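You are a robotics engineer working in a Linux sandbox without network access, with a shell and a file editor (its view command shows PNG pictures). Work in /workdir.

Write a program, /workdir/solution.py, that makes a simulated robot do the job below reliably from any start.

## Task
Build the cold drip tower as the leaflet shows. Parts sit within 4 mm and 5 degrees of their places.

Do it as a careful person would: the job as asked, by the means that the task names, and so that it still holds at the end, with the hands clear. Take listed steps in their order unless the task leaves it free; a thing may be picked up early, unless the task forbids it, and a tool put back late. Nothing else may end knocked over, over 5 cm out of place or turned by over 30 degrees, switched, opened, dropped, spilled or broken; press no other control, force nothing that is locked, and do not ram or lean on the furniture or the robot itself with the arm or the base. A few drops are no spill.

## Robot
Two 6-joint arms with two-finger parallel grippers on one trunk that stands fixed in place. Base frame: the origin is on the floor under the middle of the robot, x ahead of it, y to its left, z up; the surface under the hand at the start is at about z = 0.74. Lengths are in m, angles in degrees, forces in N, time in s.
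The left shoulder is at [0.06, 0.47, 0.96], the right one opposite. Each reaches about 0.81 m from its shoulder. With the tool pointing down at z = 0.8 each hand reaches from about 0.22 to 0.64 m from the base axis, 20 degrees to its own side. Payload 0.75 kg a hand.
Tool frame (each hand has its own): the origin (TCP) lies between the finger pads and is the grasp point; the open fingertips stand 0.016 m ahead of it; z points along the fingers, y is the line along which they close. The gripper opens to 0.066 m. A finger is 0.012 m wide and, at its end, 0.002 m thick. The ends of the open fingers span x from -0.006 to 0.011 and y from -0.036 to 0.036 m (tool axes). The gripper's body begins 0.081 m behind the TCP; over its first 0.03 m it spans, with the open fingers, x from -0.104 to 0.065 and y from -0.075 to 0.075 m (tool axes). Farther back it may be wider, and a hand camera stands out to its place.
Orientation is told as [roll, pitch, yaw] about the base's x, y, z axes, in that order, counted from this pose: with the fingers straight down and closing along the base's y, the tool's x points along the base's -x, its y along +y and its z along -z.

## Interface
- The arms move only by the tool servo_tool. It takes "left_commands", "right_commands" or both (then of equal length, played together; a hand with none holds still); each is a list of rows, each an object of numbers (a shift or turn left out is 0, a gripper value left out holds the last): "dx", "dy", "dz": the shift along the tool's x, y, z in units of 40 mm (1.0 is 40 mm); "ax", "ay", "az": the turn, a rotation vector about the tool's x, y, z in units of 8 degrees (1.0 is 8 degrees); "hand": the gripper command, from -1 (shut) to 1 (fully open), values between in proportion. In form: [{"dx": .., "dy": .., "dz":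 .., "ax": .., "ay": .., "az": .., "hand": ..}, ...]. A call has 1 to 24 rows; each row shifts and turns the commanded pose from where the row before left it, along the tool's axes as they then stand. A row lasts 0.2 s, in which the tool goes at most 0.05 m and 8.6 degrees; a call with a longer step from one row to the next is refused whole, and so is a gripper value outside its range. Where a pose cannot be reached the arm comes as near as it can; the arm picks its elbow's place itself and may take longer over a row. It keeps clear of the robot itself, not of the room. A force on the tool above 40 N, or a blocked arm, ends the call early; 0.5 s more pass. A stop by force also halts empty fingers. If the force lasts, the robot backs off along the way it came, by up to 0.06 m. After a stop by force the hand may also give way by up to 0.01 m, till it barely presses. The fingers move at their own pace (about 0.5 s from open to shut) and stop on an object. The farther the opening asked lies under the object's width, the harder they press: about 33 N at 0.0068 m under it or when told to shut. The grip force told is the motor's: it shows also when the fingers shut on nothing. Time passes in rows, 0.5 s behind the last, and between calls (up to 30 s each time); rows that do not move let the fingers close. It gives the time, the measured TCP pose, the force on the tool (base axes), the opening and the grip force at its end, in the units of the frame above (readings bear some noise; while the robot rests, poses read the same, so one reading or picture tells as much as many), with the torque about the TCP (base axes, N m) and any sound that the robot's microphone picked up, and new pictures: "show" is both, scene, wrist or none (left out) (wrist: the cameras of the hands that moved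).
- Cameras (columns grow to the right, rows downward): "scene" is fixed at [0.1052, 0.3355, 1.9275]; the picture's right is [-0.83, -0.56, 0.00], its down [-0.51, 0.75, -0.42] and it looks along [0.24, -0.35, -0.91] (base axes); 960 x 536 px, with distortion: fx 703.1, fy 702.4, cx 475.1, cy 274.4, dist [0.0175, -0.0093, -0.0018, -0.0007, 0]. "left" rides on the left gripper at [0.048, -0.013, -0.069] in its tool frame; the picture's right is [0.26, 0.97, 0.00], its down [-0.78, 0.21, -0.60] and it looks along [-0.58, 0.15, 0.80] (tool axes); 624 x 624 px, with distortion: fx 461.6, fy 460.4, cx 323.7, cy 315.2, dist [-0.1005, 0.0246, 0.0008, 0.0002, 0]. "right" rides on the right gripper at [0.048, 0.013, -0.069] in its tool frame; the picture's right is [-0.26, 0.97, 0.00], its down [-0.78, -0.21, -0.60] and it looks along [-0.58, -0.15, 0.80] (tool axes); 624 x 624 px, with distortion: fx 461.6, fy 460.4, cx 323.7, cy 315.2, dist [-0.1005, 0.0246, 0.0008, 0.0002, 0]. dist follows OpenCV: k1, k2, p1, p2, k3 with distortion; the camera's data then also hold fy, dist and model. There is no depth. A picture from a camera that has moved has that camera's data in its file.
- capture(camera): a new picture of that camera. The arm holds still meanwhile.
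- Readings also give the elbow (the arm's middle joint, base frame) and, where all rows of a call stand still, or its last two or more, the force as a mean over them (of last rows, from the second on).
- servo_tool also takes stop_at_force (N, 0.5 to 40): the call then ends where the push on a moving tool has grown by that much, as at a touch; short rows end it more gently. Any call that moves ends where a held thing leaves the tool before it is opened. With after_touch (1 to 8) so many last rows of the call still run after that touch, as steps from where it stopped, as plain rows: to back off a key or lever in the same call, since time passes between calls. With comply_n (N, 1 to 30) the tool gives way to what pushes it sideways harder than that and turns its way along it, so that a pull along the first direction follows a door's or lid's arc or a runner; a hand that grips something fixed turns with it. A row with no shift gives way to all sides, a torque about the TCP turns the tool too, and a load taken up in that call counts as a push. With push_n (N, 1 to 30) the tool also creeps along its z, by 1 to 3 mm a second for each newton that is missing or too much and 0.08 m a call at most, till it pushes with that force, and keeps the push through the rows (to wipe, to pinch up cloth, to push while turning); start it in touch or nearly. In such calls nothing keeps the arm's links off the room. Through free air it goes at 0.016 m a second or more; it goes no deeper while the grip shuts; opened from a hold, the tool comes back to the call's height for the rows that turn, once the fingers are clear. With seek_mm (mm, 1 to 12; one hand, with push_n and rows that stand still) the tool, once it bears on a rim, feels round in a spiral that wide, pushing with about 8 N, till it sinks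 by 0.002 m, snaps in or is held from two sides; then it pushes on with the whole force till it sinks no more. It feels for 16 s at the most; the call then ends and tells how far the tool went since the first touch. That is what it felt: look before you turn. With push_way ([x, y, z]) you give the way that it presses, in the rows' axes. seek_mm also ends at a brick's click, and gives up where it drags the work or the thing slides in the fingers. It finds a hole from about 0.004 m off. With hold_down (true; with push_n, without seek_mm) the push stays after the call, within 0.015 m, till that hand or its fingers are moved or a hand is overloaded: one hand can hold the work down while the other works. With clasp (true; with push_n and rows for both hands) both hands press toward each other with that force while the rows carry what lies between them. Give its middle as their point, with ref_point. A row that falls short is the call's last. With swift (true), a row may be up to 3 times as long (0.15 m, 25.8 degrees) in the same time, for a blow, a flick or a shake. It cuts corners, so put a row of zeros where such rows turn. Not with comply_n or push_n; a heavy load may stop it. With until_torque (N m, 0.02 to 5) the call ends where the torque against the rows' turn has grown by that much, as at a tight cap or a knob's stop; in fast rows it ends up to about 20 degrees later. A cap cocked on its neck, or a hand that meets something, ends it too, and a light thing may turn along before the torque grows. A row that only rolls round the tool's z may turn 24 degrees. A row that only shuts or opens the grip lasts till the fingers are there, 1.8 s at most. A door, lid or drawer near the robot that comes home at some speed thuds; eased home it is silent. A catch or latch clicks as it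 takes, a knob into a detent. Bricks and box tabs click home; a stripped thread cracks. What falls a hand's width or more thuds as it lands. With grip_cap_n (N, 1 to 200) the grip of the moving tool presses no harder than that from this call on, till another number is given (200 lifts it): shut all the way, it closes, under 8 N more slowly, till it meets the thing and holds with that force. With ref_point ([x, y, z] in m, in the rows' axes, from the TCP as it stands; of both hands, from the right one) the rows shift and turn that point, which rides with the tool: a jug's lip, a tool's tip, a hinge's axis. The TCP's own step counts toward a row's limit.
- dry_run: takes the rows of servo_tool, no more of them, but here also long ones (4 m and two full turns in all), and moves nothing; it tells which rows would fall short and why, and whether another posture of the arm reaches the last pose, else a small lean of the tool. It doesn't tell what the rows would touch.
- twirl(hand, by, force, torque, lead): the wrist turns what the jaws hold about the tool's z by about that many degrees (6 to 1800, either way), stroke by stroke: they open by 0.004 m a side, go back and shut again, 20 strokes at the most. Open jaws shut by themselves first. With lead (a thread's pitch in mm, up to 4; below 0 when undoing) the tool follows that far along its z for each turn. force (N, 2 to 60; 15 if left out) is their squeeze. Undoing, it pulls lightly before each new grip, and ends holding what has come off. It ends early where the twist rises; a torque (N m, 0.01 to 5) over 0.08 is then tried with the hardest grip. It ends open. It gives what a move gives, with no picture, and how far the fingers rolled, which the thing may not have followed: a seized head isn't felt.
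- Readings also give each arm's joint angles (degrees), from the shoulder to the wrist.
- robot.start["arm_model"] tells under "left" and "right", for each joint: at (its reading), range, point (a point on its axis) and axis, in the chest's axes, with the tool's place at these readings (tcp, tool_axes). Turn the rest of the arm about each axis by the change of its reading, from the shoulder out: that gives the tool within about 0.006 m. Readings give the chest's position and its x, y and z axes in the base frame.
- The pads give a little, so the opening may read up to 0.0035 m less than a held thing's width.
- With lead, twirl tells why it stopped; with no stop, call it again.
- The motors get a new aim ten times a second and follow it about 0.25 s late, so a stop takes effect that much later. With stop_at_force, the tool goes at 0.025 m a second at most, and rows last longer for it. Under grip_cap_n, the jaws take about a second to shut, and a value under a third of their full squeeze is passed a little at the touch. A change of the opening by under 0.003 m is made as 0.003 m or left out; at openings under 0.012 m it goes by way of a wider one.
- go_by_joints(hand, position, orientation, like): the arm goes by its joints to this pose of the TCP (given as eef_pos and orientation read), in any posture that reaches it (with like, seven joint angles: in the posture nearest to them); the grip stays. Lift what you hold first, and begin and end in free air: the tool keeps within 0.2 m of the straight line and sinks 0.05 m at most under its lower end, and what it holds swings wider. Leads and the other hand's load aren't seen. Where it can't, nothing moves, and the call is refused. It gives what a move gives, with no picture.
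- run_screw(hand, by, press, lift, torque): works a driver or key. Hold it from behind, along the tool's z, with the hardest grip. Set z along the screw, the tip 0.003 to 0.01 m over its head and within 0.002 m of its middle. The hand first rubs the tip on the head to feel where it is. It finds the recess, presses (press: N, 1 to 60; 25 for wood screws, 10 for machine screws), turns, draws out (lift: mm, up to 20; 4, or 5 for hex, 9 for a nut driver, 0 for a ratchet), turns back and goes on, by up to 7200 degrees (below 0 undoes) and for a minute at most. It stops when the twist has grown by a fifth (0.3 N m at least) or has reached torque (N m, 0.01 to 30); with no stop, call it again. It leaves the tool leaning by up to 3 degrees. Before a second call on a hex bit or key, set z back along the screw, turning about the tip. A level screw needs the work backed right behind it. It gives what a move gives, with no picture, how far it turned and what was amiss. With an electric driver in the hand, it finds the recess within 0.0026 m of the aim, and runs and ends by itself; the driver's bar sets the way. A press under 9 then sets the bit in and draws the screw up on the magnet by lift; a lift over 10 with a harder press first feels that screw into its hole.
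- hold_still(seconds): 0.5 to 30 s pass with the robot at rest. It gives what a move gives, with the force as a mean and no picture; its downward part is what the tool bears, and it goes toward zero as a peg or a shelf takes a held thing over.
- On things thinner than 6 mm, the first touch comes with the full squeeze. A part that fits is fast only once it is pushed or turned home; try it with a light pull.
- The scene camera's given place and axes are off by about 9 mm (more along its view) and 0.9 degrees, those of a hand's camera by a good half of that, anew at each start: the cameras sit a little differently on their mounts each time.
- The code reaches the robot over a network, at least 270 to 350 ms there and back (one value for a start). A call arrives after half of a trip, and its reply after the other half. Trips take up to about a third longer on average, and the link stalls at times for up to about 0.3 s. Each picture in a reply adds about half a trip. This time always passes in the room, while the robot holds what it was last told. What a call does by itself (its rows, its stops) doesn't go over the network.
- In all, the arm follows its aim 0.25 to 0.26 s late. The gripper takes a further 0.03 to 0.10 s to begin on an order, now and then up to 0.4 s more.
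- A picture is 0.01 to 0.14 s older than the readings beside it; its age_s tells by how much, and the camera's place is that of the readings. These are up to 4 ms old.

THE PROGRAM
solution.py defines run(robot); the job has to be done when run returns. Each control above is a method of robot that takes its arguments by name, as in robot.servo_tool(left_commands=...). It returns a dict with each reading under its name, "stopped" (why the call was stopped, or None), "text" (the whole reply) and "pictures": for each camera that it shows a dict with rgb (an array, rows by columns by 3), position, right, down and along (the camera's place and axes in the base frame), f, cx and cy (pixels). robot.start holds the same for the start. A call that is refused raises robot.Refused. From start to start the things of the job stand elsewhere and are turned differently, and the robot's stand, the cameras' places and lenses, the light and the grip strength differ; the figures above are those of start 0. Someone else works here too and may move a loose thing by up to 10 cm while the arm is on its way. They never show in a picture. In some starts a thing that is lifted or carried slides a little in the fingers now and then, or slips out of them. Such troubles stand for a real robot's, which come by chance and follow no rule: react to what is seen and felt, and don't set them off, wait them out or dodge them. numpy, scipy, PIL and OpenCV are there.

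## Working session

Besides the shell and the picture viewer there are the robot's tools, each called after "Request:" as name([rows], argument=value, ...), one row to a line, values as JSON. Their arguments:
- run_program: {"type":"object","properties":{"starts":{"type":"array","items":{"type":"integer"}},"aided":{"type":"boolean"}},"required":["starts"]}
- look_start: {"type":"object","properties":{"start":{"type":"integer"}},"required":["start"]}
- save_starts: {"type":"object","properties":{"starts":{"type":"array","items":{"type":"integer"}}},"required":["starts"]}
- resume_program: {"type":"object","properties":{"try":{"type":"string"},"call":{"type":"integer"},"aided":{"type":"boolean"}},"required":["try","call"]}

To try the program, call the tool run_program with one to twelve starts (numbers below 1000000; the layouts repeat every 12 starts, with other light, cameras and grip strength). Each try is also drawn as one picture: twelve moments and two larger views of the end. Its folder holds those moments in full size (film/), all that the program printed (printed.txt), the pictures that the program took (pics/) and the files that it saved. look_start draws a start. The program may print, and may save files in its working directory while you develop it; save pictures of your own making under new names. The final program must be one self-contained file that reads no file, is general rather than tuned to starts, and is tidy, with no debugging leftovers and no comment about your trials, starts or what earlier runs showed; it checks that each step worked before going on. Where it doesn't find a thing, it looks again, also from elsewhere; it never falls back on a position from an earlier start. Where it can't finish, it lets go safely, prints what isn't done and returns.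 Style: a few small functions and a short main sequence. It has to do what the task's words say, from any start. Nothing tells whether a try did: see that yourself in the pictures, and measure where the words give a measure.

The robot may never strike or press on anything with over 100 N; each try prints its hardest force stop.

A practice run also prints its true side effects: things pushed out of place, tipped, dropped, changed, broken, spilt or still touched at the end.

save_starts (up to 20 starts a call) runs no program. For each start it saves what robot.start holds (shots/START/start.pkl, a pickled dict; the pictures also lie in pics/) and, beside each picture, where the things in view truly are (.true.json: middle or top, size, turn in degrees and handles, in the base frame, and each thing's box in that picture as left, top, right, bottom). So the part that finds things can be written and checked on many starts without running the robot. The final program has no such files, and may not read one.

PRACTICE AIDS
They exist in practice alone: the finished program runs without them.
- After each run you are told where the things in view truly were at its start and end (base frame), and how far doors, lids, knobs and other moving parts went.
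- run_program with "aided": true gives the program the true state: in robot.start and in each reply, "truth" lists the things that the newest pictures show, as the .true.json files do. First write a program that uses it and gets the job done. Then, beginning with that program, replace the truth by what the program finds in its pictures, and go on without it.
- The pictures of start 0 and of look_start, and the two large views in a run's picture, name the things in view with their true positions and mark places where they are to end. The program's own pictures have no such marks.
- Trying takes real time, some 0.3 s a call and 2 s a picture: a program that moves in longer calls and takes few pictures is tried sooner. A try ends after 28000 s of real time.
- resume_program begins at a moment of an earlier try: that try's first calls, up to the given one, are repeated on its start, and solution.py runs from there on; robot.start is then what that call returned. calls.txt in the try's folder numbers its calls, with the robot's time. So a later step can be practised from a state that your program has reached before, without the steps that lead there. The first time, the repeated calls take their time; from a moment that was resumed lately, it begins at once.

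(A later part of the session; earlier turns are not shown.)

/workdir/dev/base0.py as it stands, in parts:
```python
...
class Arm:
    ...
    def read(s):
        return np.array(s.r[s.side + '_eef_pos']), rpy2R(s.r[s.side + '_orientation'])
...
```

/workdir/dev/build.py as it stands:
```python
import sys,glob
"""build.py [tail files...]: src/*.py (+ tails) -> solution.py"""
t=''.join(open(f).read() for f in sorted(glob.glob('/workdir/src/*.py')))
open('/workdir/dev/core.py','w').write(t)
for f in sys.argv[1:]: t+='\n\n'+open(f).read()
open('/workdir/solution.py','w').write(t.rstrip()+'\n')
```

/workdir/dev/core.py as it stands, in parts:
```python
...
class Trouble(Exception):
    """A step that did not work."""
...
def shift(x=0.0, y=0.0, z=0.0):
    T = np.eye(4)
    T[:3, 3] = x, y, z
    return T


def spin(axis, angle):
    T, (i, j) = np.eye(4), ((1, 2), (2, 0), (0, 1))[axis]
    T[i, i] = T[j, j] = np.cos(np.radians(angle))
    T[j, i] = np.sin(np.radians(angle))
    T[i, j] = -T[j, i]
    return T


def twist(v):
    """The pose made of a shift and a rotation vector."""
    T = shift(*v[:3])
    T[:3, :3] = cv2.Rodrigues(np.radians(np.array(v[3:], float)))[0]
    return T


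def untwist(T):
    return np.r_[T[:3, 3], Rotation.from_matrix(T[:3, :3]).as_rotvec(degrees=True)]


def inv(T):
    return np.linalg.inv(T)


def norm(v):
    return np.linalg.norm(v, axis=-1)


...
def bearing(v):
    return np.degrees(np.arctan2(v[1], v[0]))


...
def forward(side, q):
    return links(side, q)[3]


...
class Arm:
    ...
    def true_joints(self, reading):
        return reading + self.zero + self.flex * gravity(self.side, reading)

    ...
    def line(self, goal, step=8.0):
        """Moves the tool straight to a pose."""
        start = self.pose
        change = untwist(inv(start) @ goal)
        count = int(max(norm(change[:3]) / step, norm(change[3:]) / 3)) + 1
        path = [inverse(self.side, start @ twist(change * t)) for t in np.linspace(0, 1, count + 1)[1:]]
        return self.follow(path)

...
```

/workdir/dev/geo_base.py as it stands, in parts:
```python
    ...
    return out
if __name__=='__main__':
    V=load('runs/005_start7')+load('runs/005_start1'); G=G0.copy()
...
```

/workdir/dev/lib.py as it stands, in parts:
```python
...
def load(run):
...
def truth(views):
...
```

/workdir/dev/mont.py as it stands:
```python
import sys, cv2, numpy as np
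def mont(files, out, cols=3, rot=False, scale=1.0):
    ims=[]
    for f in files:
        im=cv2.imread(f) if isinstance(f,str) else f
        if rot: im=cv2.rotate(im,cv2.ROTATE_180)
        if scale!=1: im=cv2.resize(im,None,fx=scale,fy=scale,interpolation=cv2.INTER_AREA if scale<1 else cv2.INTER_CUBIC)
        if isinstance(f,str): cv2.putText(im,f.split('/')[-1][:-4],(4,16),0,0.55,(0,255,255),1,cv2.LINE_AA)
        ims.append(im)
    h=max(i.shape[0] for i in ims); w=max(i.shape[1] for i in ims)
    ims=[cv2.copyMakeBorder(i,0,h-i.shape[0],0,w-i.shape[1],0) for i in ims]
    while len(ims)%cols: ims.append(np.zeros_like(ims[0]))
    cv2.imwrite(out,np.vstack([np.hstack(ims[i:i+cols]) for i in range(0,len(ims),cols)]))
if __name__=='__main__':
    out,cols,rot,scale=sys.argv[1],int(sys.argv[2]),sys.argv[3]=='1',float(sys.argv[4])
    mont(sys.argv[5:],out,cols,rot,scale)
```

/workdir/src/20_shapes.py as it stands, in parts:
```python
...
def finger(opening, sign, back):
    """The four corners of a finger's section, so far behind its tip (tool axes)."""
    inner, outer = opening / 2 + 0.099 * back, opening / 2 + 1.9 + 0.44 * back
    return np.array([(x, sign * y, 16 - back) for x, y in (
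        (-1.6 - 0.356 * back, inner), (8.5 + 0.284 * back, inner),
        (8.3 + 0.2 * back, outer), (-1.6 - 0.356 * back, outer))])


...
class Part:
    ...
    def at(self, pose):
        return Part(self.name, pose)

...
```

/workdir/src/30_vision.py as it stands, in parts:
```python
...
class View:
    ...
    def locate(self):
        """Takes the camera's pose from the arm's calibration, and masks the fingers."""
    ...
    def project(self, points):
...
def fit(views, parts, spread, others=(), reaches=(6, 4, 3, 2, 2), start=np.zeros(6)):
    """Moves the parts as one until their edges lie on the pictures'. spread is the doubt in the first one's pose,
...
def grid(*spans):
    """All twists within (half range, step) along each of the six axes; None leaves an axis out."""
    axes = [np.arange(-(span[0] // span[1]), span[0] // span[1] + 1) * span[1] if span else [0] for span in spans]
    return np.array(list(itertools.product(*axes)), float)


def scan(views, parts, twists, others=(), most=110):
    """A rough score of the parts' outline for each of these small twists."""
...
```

View /workdir/v/a.png

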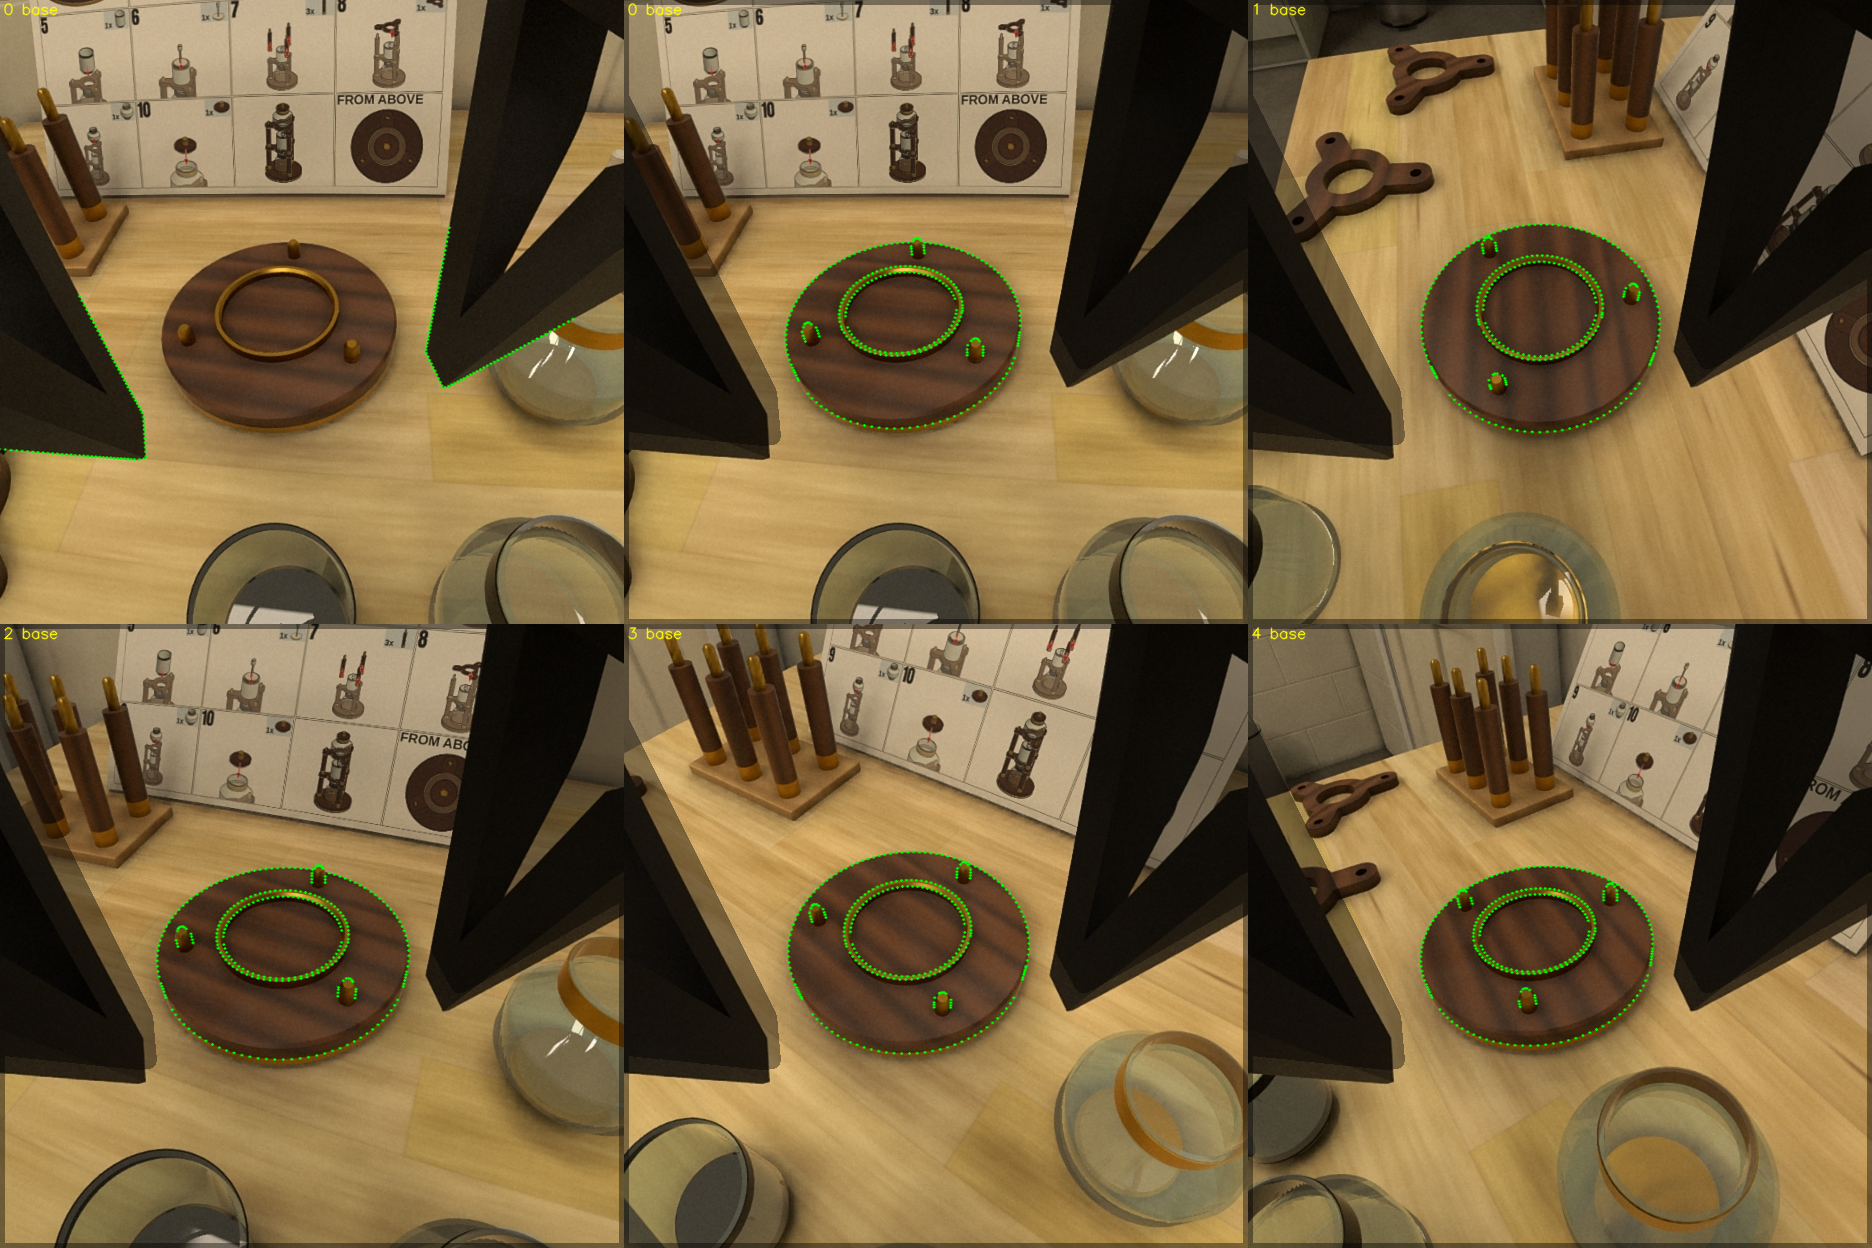

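```bash
cd /workdir; cat > src/50_calibration.py <<'E'
# ---------------------------------------------------------------- calibration

FLEX = np.array([0, 0, 0, 0.4, 0.4, 0])  # degrees per N m that the readings miss


def measure_mount(arm, views):
    """Finds the camera's place on the hand from the fingers' outline."""
    fingers = [Part("fingers", np.eye(4))]
    for view in views:
        view.camera, view.free[5:-5, 5:-5] = arm.drawn_mount, 1
    twists = grid((13, 0.8), (13, 0.8), (14, 2), None, None, None)
    start = twists[scan(views, fingers, twists).argmax()]
    pose, match, _ = fit(views, fingers, [6, 6, 6, 0.3, 0.3, 0.3], reaches=(12, 8, 5, 3, 2, 2), start=start)
    if match < 0.5:
        raise Trouble(f"the {arm.side} camera does not show the fingers")
    arm.mount = arm.rough_mount = inv(pose) @ arm.drawn_mount
    for view in views:
        view.locate()


def sight_base(view, expected, doubt):
    """The base's pose as one picture shows it, or None."""
    base = [Part("base", expected)]
    twists = grid((doubt, 2), (doubt, 2), (doubt / 2, 6), None, None, None)
    start = twists[scan([view], base, twists).argmax()]
    pose, _, _ = fit([view], base, [30, 30, 30, 4, 4, 1], reaches=(10, 7, 4), start=start)
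    pose = best_turn([view], Part("base", pose))
    pose, match, count = fit([view], [Part("base", pose)], [10, 10, 10, 3, 3, 5])
    return pose if match > 0.5 and count > 170 else None


def best_turn(views, part, others=()):
    """The turn about its axis at which a three-cornered part fits best."""
    poses = [part.pose @ spin(Z, angle) for angle in np.arange(-60, 60, 2.5)]
    return max(poses, key=lambda pose: scan(views, [part.at(pose)], np.zeros((1, 6)), others, 400)[0])


def solve_calibration(arms, sightings, base):
    """Sets the arms' errors so that all (view, base in camera axes) pairs agree. Gives the base and the misfit."""
    doubt = np.tile(np.r_[1.5, 1.5, 1.5, 1.5, 2, 3, 0.01, 0.05, 0.1, 0.3, 0.3, 0.01, [0.4] * 6], len(arms))

    def errors(x):
        for arm, own in zip(arms, (x[3:] * doubt).reshape(-1, 18)):
            arm.zero, arm.flex, arm.mount = own[:6], FLEX + own[6:12], twist(own[12:]) @ arm.rough_mount
        found, misfit = base @ shift(*x[:2]) @ spin(Z, x[2]), []
        for view, seen in sightings:
            arm = view.arm
            error = inv(found) @ forward(arm.side, arm.true_joints(view.reading)) @ arm.mount @ seen
            error = error @ spin(Z, -120 * np.round(bearing(error[:, 0]) / 120))
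            misfit.append(untwist(error) / [0.3, 0.3, 0.4, 0.2, 0.2, 0.25])
        return np.r_[np.ravel(misfit), x[3:], x[:3] / 15]

    x = least_squares(errors, np.zeros(3 + len(doubt)), loss="soft_l1", f_scale=2, max_nfev=25).x
    misfit = errors(x)[:6 * len(sightings)].reshape(-1, 6)
    return base @ shift(*x[:2]) @ spin(Z, x[2]), norm(misfit)


E
python3 dev/build.py; cat > dev/t2.py <<'E'
from lib import *
import time
np.set_printoptions(linewidth=200,suppress=True,precision=2)
out={}
for run in ('008_start9','008_start7','008_start4'):
    arms,V,calls=load(run); T=truth(V)
    c,yaw,_=T['tower base'][0]; base=shift(c[0],c[1],740)@spin(Z,yaw+90)
    S=[]
    for side,arm in arms.items():
        own=[v for v in V if v.arm is arm and v.tag=='base']
        t=time.time(); measure_mount(arm,own[:3]); print(side,untwist(arm.mount)[:3],untwist(arm.mount@inv(arm.drawn_mount)),time.time()-t)
        for v in V: v.locate()
        for v in own:
            p=sight_base(v,base,50)
            if p is None: print('miss',v.number); continue
            S.append((v,inv(v.camera)@p))
    t=time.time(); b,mis=solve_calibration(list(arms.values()),S,base); print(run,untwist(inv(base)@b),mis.round(1),time.time()-t)
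    for a in arms.values(): print(a.zero,a.flex,untwist(a.mount@inv(a.rough_mount)))
    out[run]={s:(a.zero,a.flex,a.mount) for s,a in arms.items()},b
pickle.dump(out,open('/workdir/v/cal.pkl','wb'))
E
python3 dev/t2.py
```

```text
right [ 46.65  10.09 -76.88] [-1.6  -2.39 -7.29  0.13 -0.49 -0.64] 1.131643295288086
left [ 48.25 -16.92 -75.14] [ 0.14 -3.88 -5.29 -0.14 -0.02 -0.6 ] 0.898845911026001
008_start9 [ 0.18 -2.76  0.    0.    0.    0.06] [0.7 1.4 1.1 1.3 1.  0.5 1.2 2.2 1.6 0.6 0.7 0.5 0.8 0.8 0.6 1.8 1.4 1.2] 5.242672681808472
[-0.42 -0.07  0.12  0.12  0.86  3.31] [-0.    0.03 -0.    0.38  0.28 -0.  ] [ 0.51 -0.09  0.15 -0.15 -0.11  0.05]
[ 0.29 -0.2   0.22 -1.37 -0.64  5.09] [-0.    0.02  0.02  0.4   0.23 -0.  ] [ 0.6   0.04  0.06  0.   -0.02  0.07]
right [ 52.21  13.55 -66.65] [ 4.66  0.44  3.51 -0.16  0.04  0.39] 1.1919362545013428
left [ 46.97 -14.33 -70.51] [-0.96 -1.56 -0.91 -0.09 -0.03  0.06] 1.256058692932129
008_start7 [-3.75 -1.19  0.    0.    0.    0.29] [1.4 1.3 1.2 1.1 1.4 2.  1.8 2.5 2.6 1.2 1.3 1.2 1.1 0.9 1.  1.4 1.7 1.6] 6.339296579360962
[ 0.31 -0.18  0.23 -0.68  1.08  2.32] [-0.    0.01 -0.02  0.53  0.28 -0.  ] [ 0.49 -0.09 -0.   -0.31 -0.08  0.04]
[ 0.04 -0.03  0.24  0.13  0.98 -0.54] [ 0.    0.02 -0.01  0.4   0.24  0.  ] [ 0.43 -0.01  0.    0.1   0.02 -0.01]
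right [ 52.45  15.46 -71.87] [ 4.84  3.12 -1.34 -0.19  0.28  0.4 ] 1.2373878955841064
left [ 50.58 -16.34 -70.7 ] [ 3.27 -3.11 -0.87 -0.37  0.15 -0.11] 1.1948399543762207
008_start4 [-3.74  0.78  0.    0.    0.    0.26] [0.9 1.6 1.2 1.4 0.6 1.6 1.5 1.9 1.8 1.7 0.9 0.8 1.1 0.8 0.9 1.  1.3 1.1] 4.008180856704712
[ 0.7   0.33  0.09 -1.87  0.84 -0.68] [-0.   -0.01 -0.03  0.4   0.21  0.  ] [ 0.3   0.21 -0.01 -0.02 -0.   -0.01]
[-0.86  0.26  0.1   2.46  1.03 -1.16] [ 0.   -0.01  0.    0.35  0.24 -0.  ] [-0.06 -0.14 -0.    0.07  0.01 -0.02]
```

```bash
cd /workdir; python3 - <<'E'
s=open('src/20_shapes.py').read()
s=s.replace("(-1.6 - 0.356 * back, inner), (8.5 + 0.284 * back, inner)","(-1.2 - 0.356 * back, inner), (8.9 + 0.284 * back, inner)").replace("(8.3 + 0.2 * back, outer), (-1.6 - 0.356 * back, outer)","(8.7 + 0.2 * back, outer), (-1.2 - 0.356 * back, outer)")
open('src/20_shapes.py','w').write(s)
s=open('src/50_calibration.py').read()
s=s.replace("[0, 0, 0, 0.4, 0.4, 0]","[0, 0, 0, 0.4, 0.24, 0]").replace("0.01, 0.05, 0.1, 0.3, 0.3, 0.01, [0.4] * 6","0.01, 0.03, 0.05, 0.2, 0.1, 0.01, [0.25] * 6")
open('src/50_calibration.py','w').write(s)
E
python3 dev/build.py; python3 dev/t2.py | grep -A2 008; cat >> dev/lib.py <<'E'
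np.set_printoptions(linewidth=200,suppress=True,precision=2)
NAMES={'glass carafe':'carafe','water flask':'flask','flask lid':'lid','white filter':'filter','grounds chamber':'chamber','walnut shelf':'shelf','walnut pillar':'pillar','tower base':'base'}
def loadcal(run):
    arms,V,calls=load(run); cal,b=pickle.load(open('/workdir/v/cal.pkl','rb'))[run]
    for s,a in arms.items(): a.zero,a.flex,a.mount=cal[s]
    for v in V: v.locate()
    T=truth(V); c,yaw,_=T['tower base'][0]; D=b@inv(shift(c[0],c[1],740)@spin(Z,yaw+90))
    P=[]
    for name,L in T.items():
        if name in NAMES:
            for c,yaw,t in L:
                p=shift(c[0],c[1],t['foot_top_z'][0]*1000)@spin(Z,yaw+90)
                P.append(Part(NAMES[name],D@p))
    return V,P
E
cat > dev/t3.py <<'E'
from lib import *
def side(v,pos,W=50,H=100,k=5):
    d=pos[:2]-v.camera[:2,3]; d/=norm(d); u=np.array([d[1],-d[0],0])
    a,z=np.meshgrid(np.arange(-W*k,W*k)/k,np.arange(H*k,-15*k,-1)/k)
    px=v.project(pos+a[...,None]*u+z[...,None]*[0,0,1]).astype(np.float32)
    im=cv2.remap(v.rgb[...,::-1],px,None,cv2.INTER_CUBIC); im=(255*(im/255.)**.7).astype(np.uint8); g=im.copy()
    for x in range(-W,W,10): cv2.line(g,((x+W)*k,0),((x+W)*k,9999),(255,0,0),1); cv2.putText(im,str(x),((x+W)*k,12),0,.4,(0,0,0))
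    for z in range(0,H,10): cv2.line(g,(0,(H-z)*k),(9999,(H-z)*k),(255,0,0),1); cv2.putText(im,str(z),(0,(H-z)*k),0,.4,(0,0,0))
    el=np.degrees(np.arctan2(v.camera[2,3]-pos[2]-H/2,norm(pos[:2]-v.camera[:2,3])))
    cv2.putText(im,'%d el %.0f'%(v.number,el),(30,30),0,.6,(0,0,255))
    return cv2.addWeighted(im,.75,g,.25,0),el
if __name__=='__main__':
    R={}
    for run in ('008_start9','008_start7','008_start4'):
        V,P=loadcal(run)
        for p in P:
            if p.name in ('base','shelf','pillar'): continue
            vs=[v for v in V if NAMES[v.tag]==p.name]
            pose,m,n=fit(vs,[p],[3,3,.01,.01,.01,.01],reaches=(10,7,5,3))
            print(run,p.name,untwist(inv(p.pose)@pose)[:2],round(m,2))
            for v in vs: R.setdefault(p.name,[]).append(side(v,pose[:3,3],*((30,40,8) if p.name=='lid' else (50,100,5))))
    ims=[]
    for k,L in R.items():
        L.sort(key=lambda x:x[1]); ims+=[x[0] for x in L[:2]]
    mont(ims,'/workdir/v/a.png',4)
E
python3 dev/t3.py
```

```text
008_start9 [ 0.22 -2.81  0.    0.    0.    0.05] [0.7 1.4 1.1 1.3 1.2 0.5 1.2 2.3 1.5 0.6 0.8 0.4 0.8 0.8 0.6 1.8 1.4 1.2] 4.091509580612183
[-0.43 -0.01  0.09  0.13  0.89  3.35] [0.   0.02 0.   0.38 0.23 0.  ] [ 0.14 -0.04  0.06 -0.13 -0.11  0.02]
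[ 0.29 -0.17  0.24 -1.37 -0.63  5.14] [0.   0.02 0.   0.39 0.22 0.  ] [ 0.19  0.03  0.02  0.   -0.02  0.03]
--
008_start7 [-3.8  -1.27  0.    0.    0.    0.27] [1.4 1.3 1.2 1.  1.4 2.  1.8 2.5 2.6 1.2 1.3 1.2 1.2 0.8 1.  1.4 1.8 1.6] 5.342646360397339
[ 0.32 -0.18  0.19 -0.68  1.07  2.36] [ 0.    0.01 -0.01  0.47  0.23  0.  ] [ 0.15 -0.02 -0.01 -0.3  -0.09  0.02]
[ 0.03 -0.01  0.2   0.13  0.98 -0.53] [-0.    0.02 -0.    0.39  0.22 -0.  ] [ 0.11 -0.01 -0.02  0.09  0.   -0.  ]
--
008_start4 [-3.99  0.95  0.    0.    0.    0.27] [1.  1.7 1.3 1.5 0.6 1.4 1.4 1.9 1.7 1.8 1.  0.8 1.3 0.8 0.8 0.9 1.4 0.9] 4.146660089492798
[ 0.73  0.31  0.03 -1.88  0.83 -0.68] [ 0.   -0.   -0.01  0.38  0.21 -0.  ] [ 0.04  0.14 -0.02 -0.03 -0.02 -0.  ]
[-0.88  0.2   0.12  2.46  1.04 -1.17] [-0.   -0.   -0.    0.37  0.23 -0.  ] [-0.17 -0.11 -0.03  0.06 -0.04 -0.01]Traceback (most recent call last):
  File "/workdir/dev/t3.py", line 18, in <module>
    vs=[v for v in V if NAMES[v.tag]==p.name]
                        ~~~~~^^^^^^^
KeyError: 'base'
```

View /workdir/v/a.png

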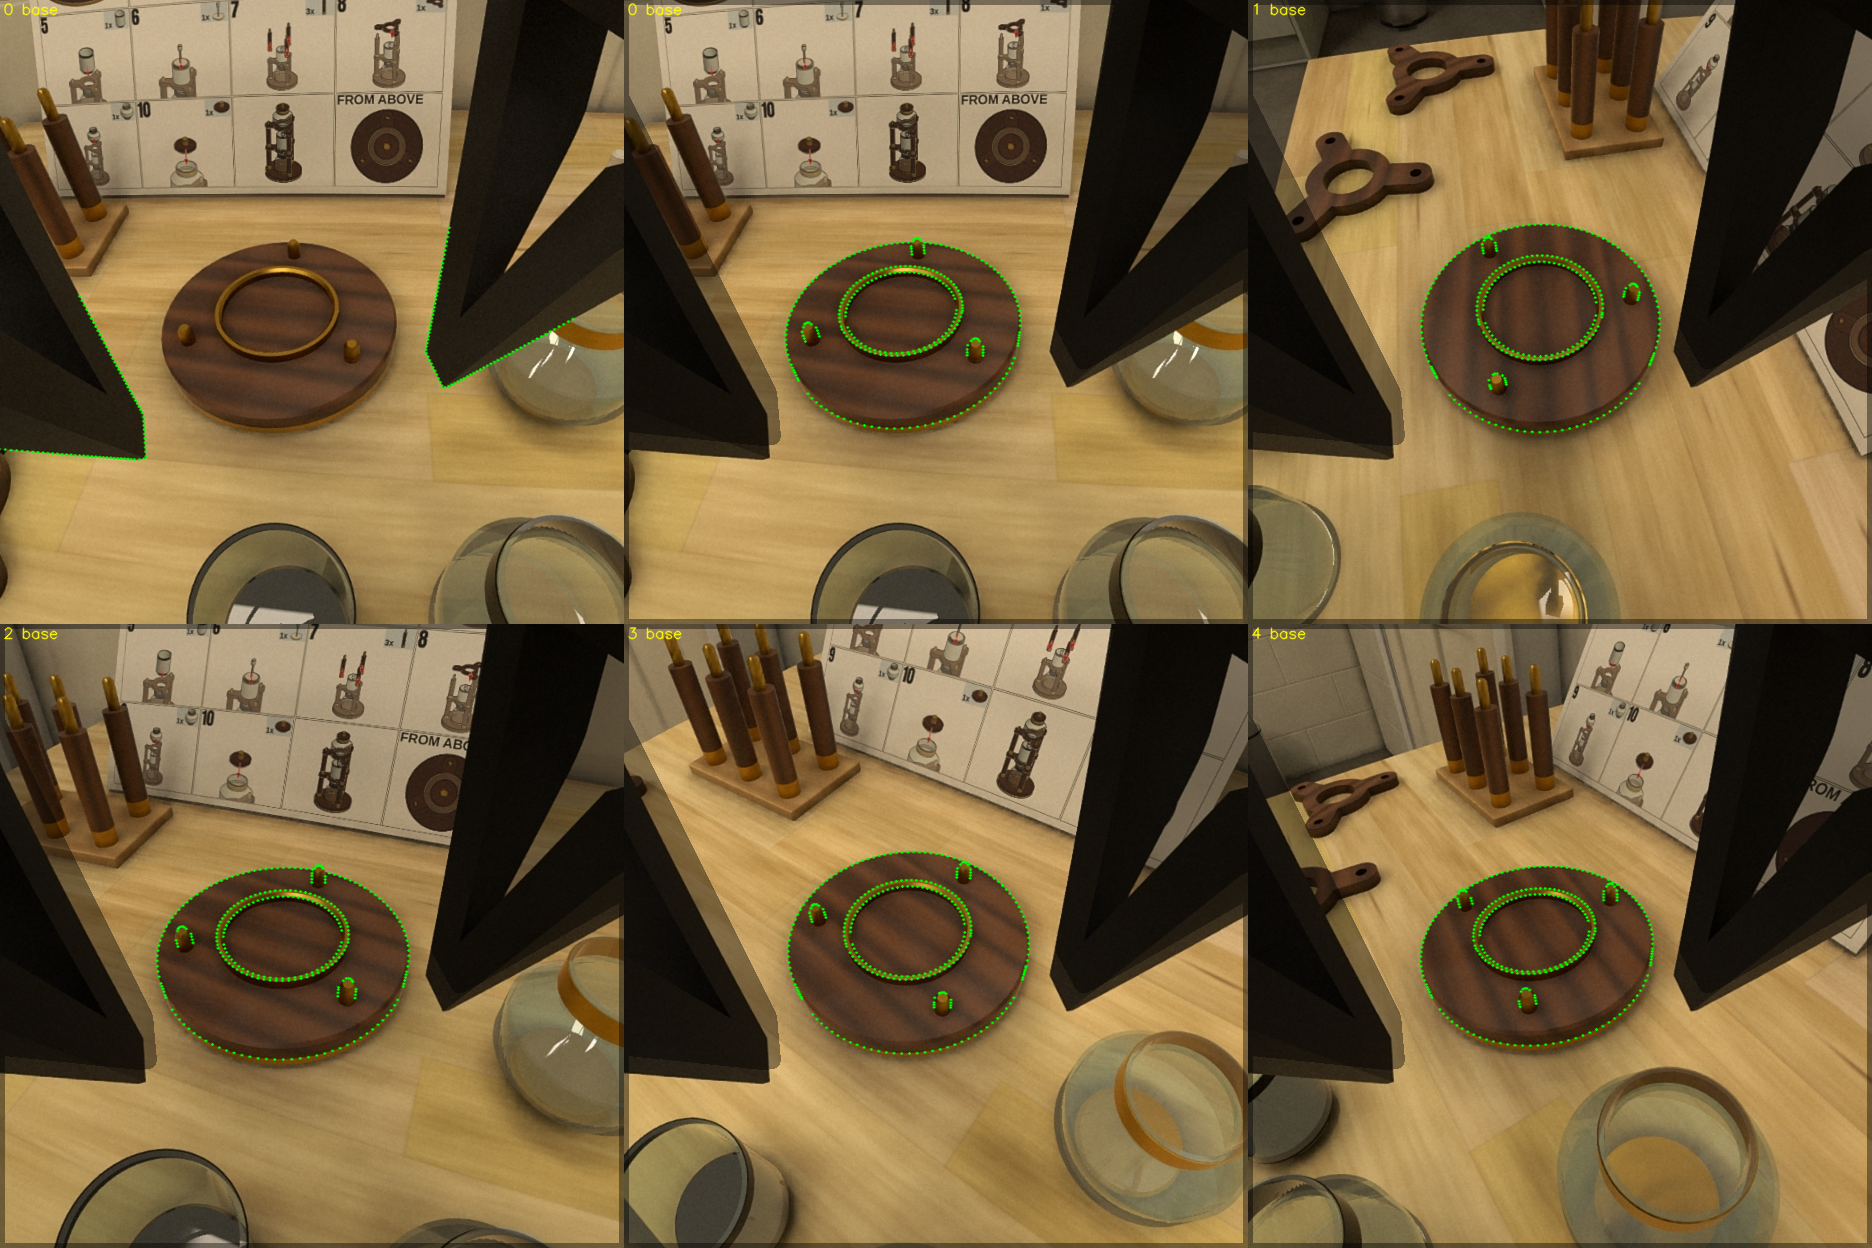

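```bash
cd /workdir; sed -i "s/'tower base':'base'}/'tower base':'base','base':'base'}/" dev/lib.py; python3 dev/t3.py
```

```text
008_start9 carafe [0.06 2.15] 0.28
008_start9 chamber [0.51 1.69] 0.43
008_start9 filter [0.14 3.01] 0.25
008_start9 flask [1.58 2.23] 0.3
008_start9 lid [2.25 3.71] 0.23
008_start7 carafe [0.17 0.11] 0.42
008_start7 chamber [1.39 0.73] 0.33
008_start7 filter [-0.79  1.  ] 0.35
008_start7 flask [-0.13  1.55] 0.33
008_start7 lid [-1.39 -2.15] 0.28
008_start4 carafe [-1.88 -0.43] 0.26
008_start4 chamber [ 0.68 -1.88] 0.34
008_start4 filter [1.55 0.46] 0.31
008_start4 flask [ 0.43 -1.71] 0.29
008_start4 lid [0. 0.] 0.0
```

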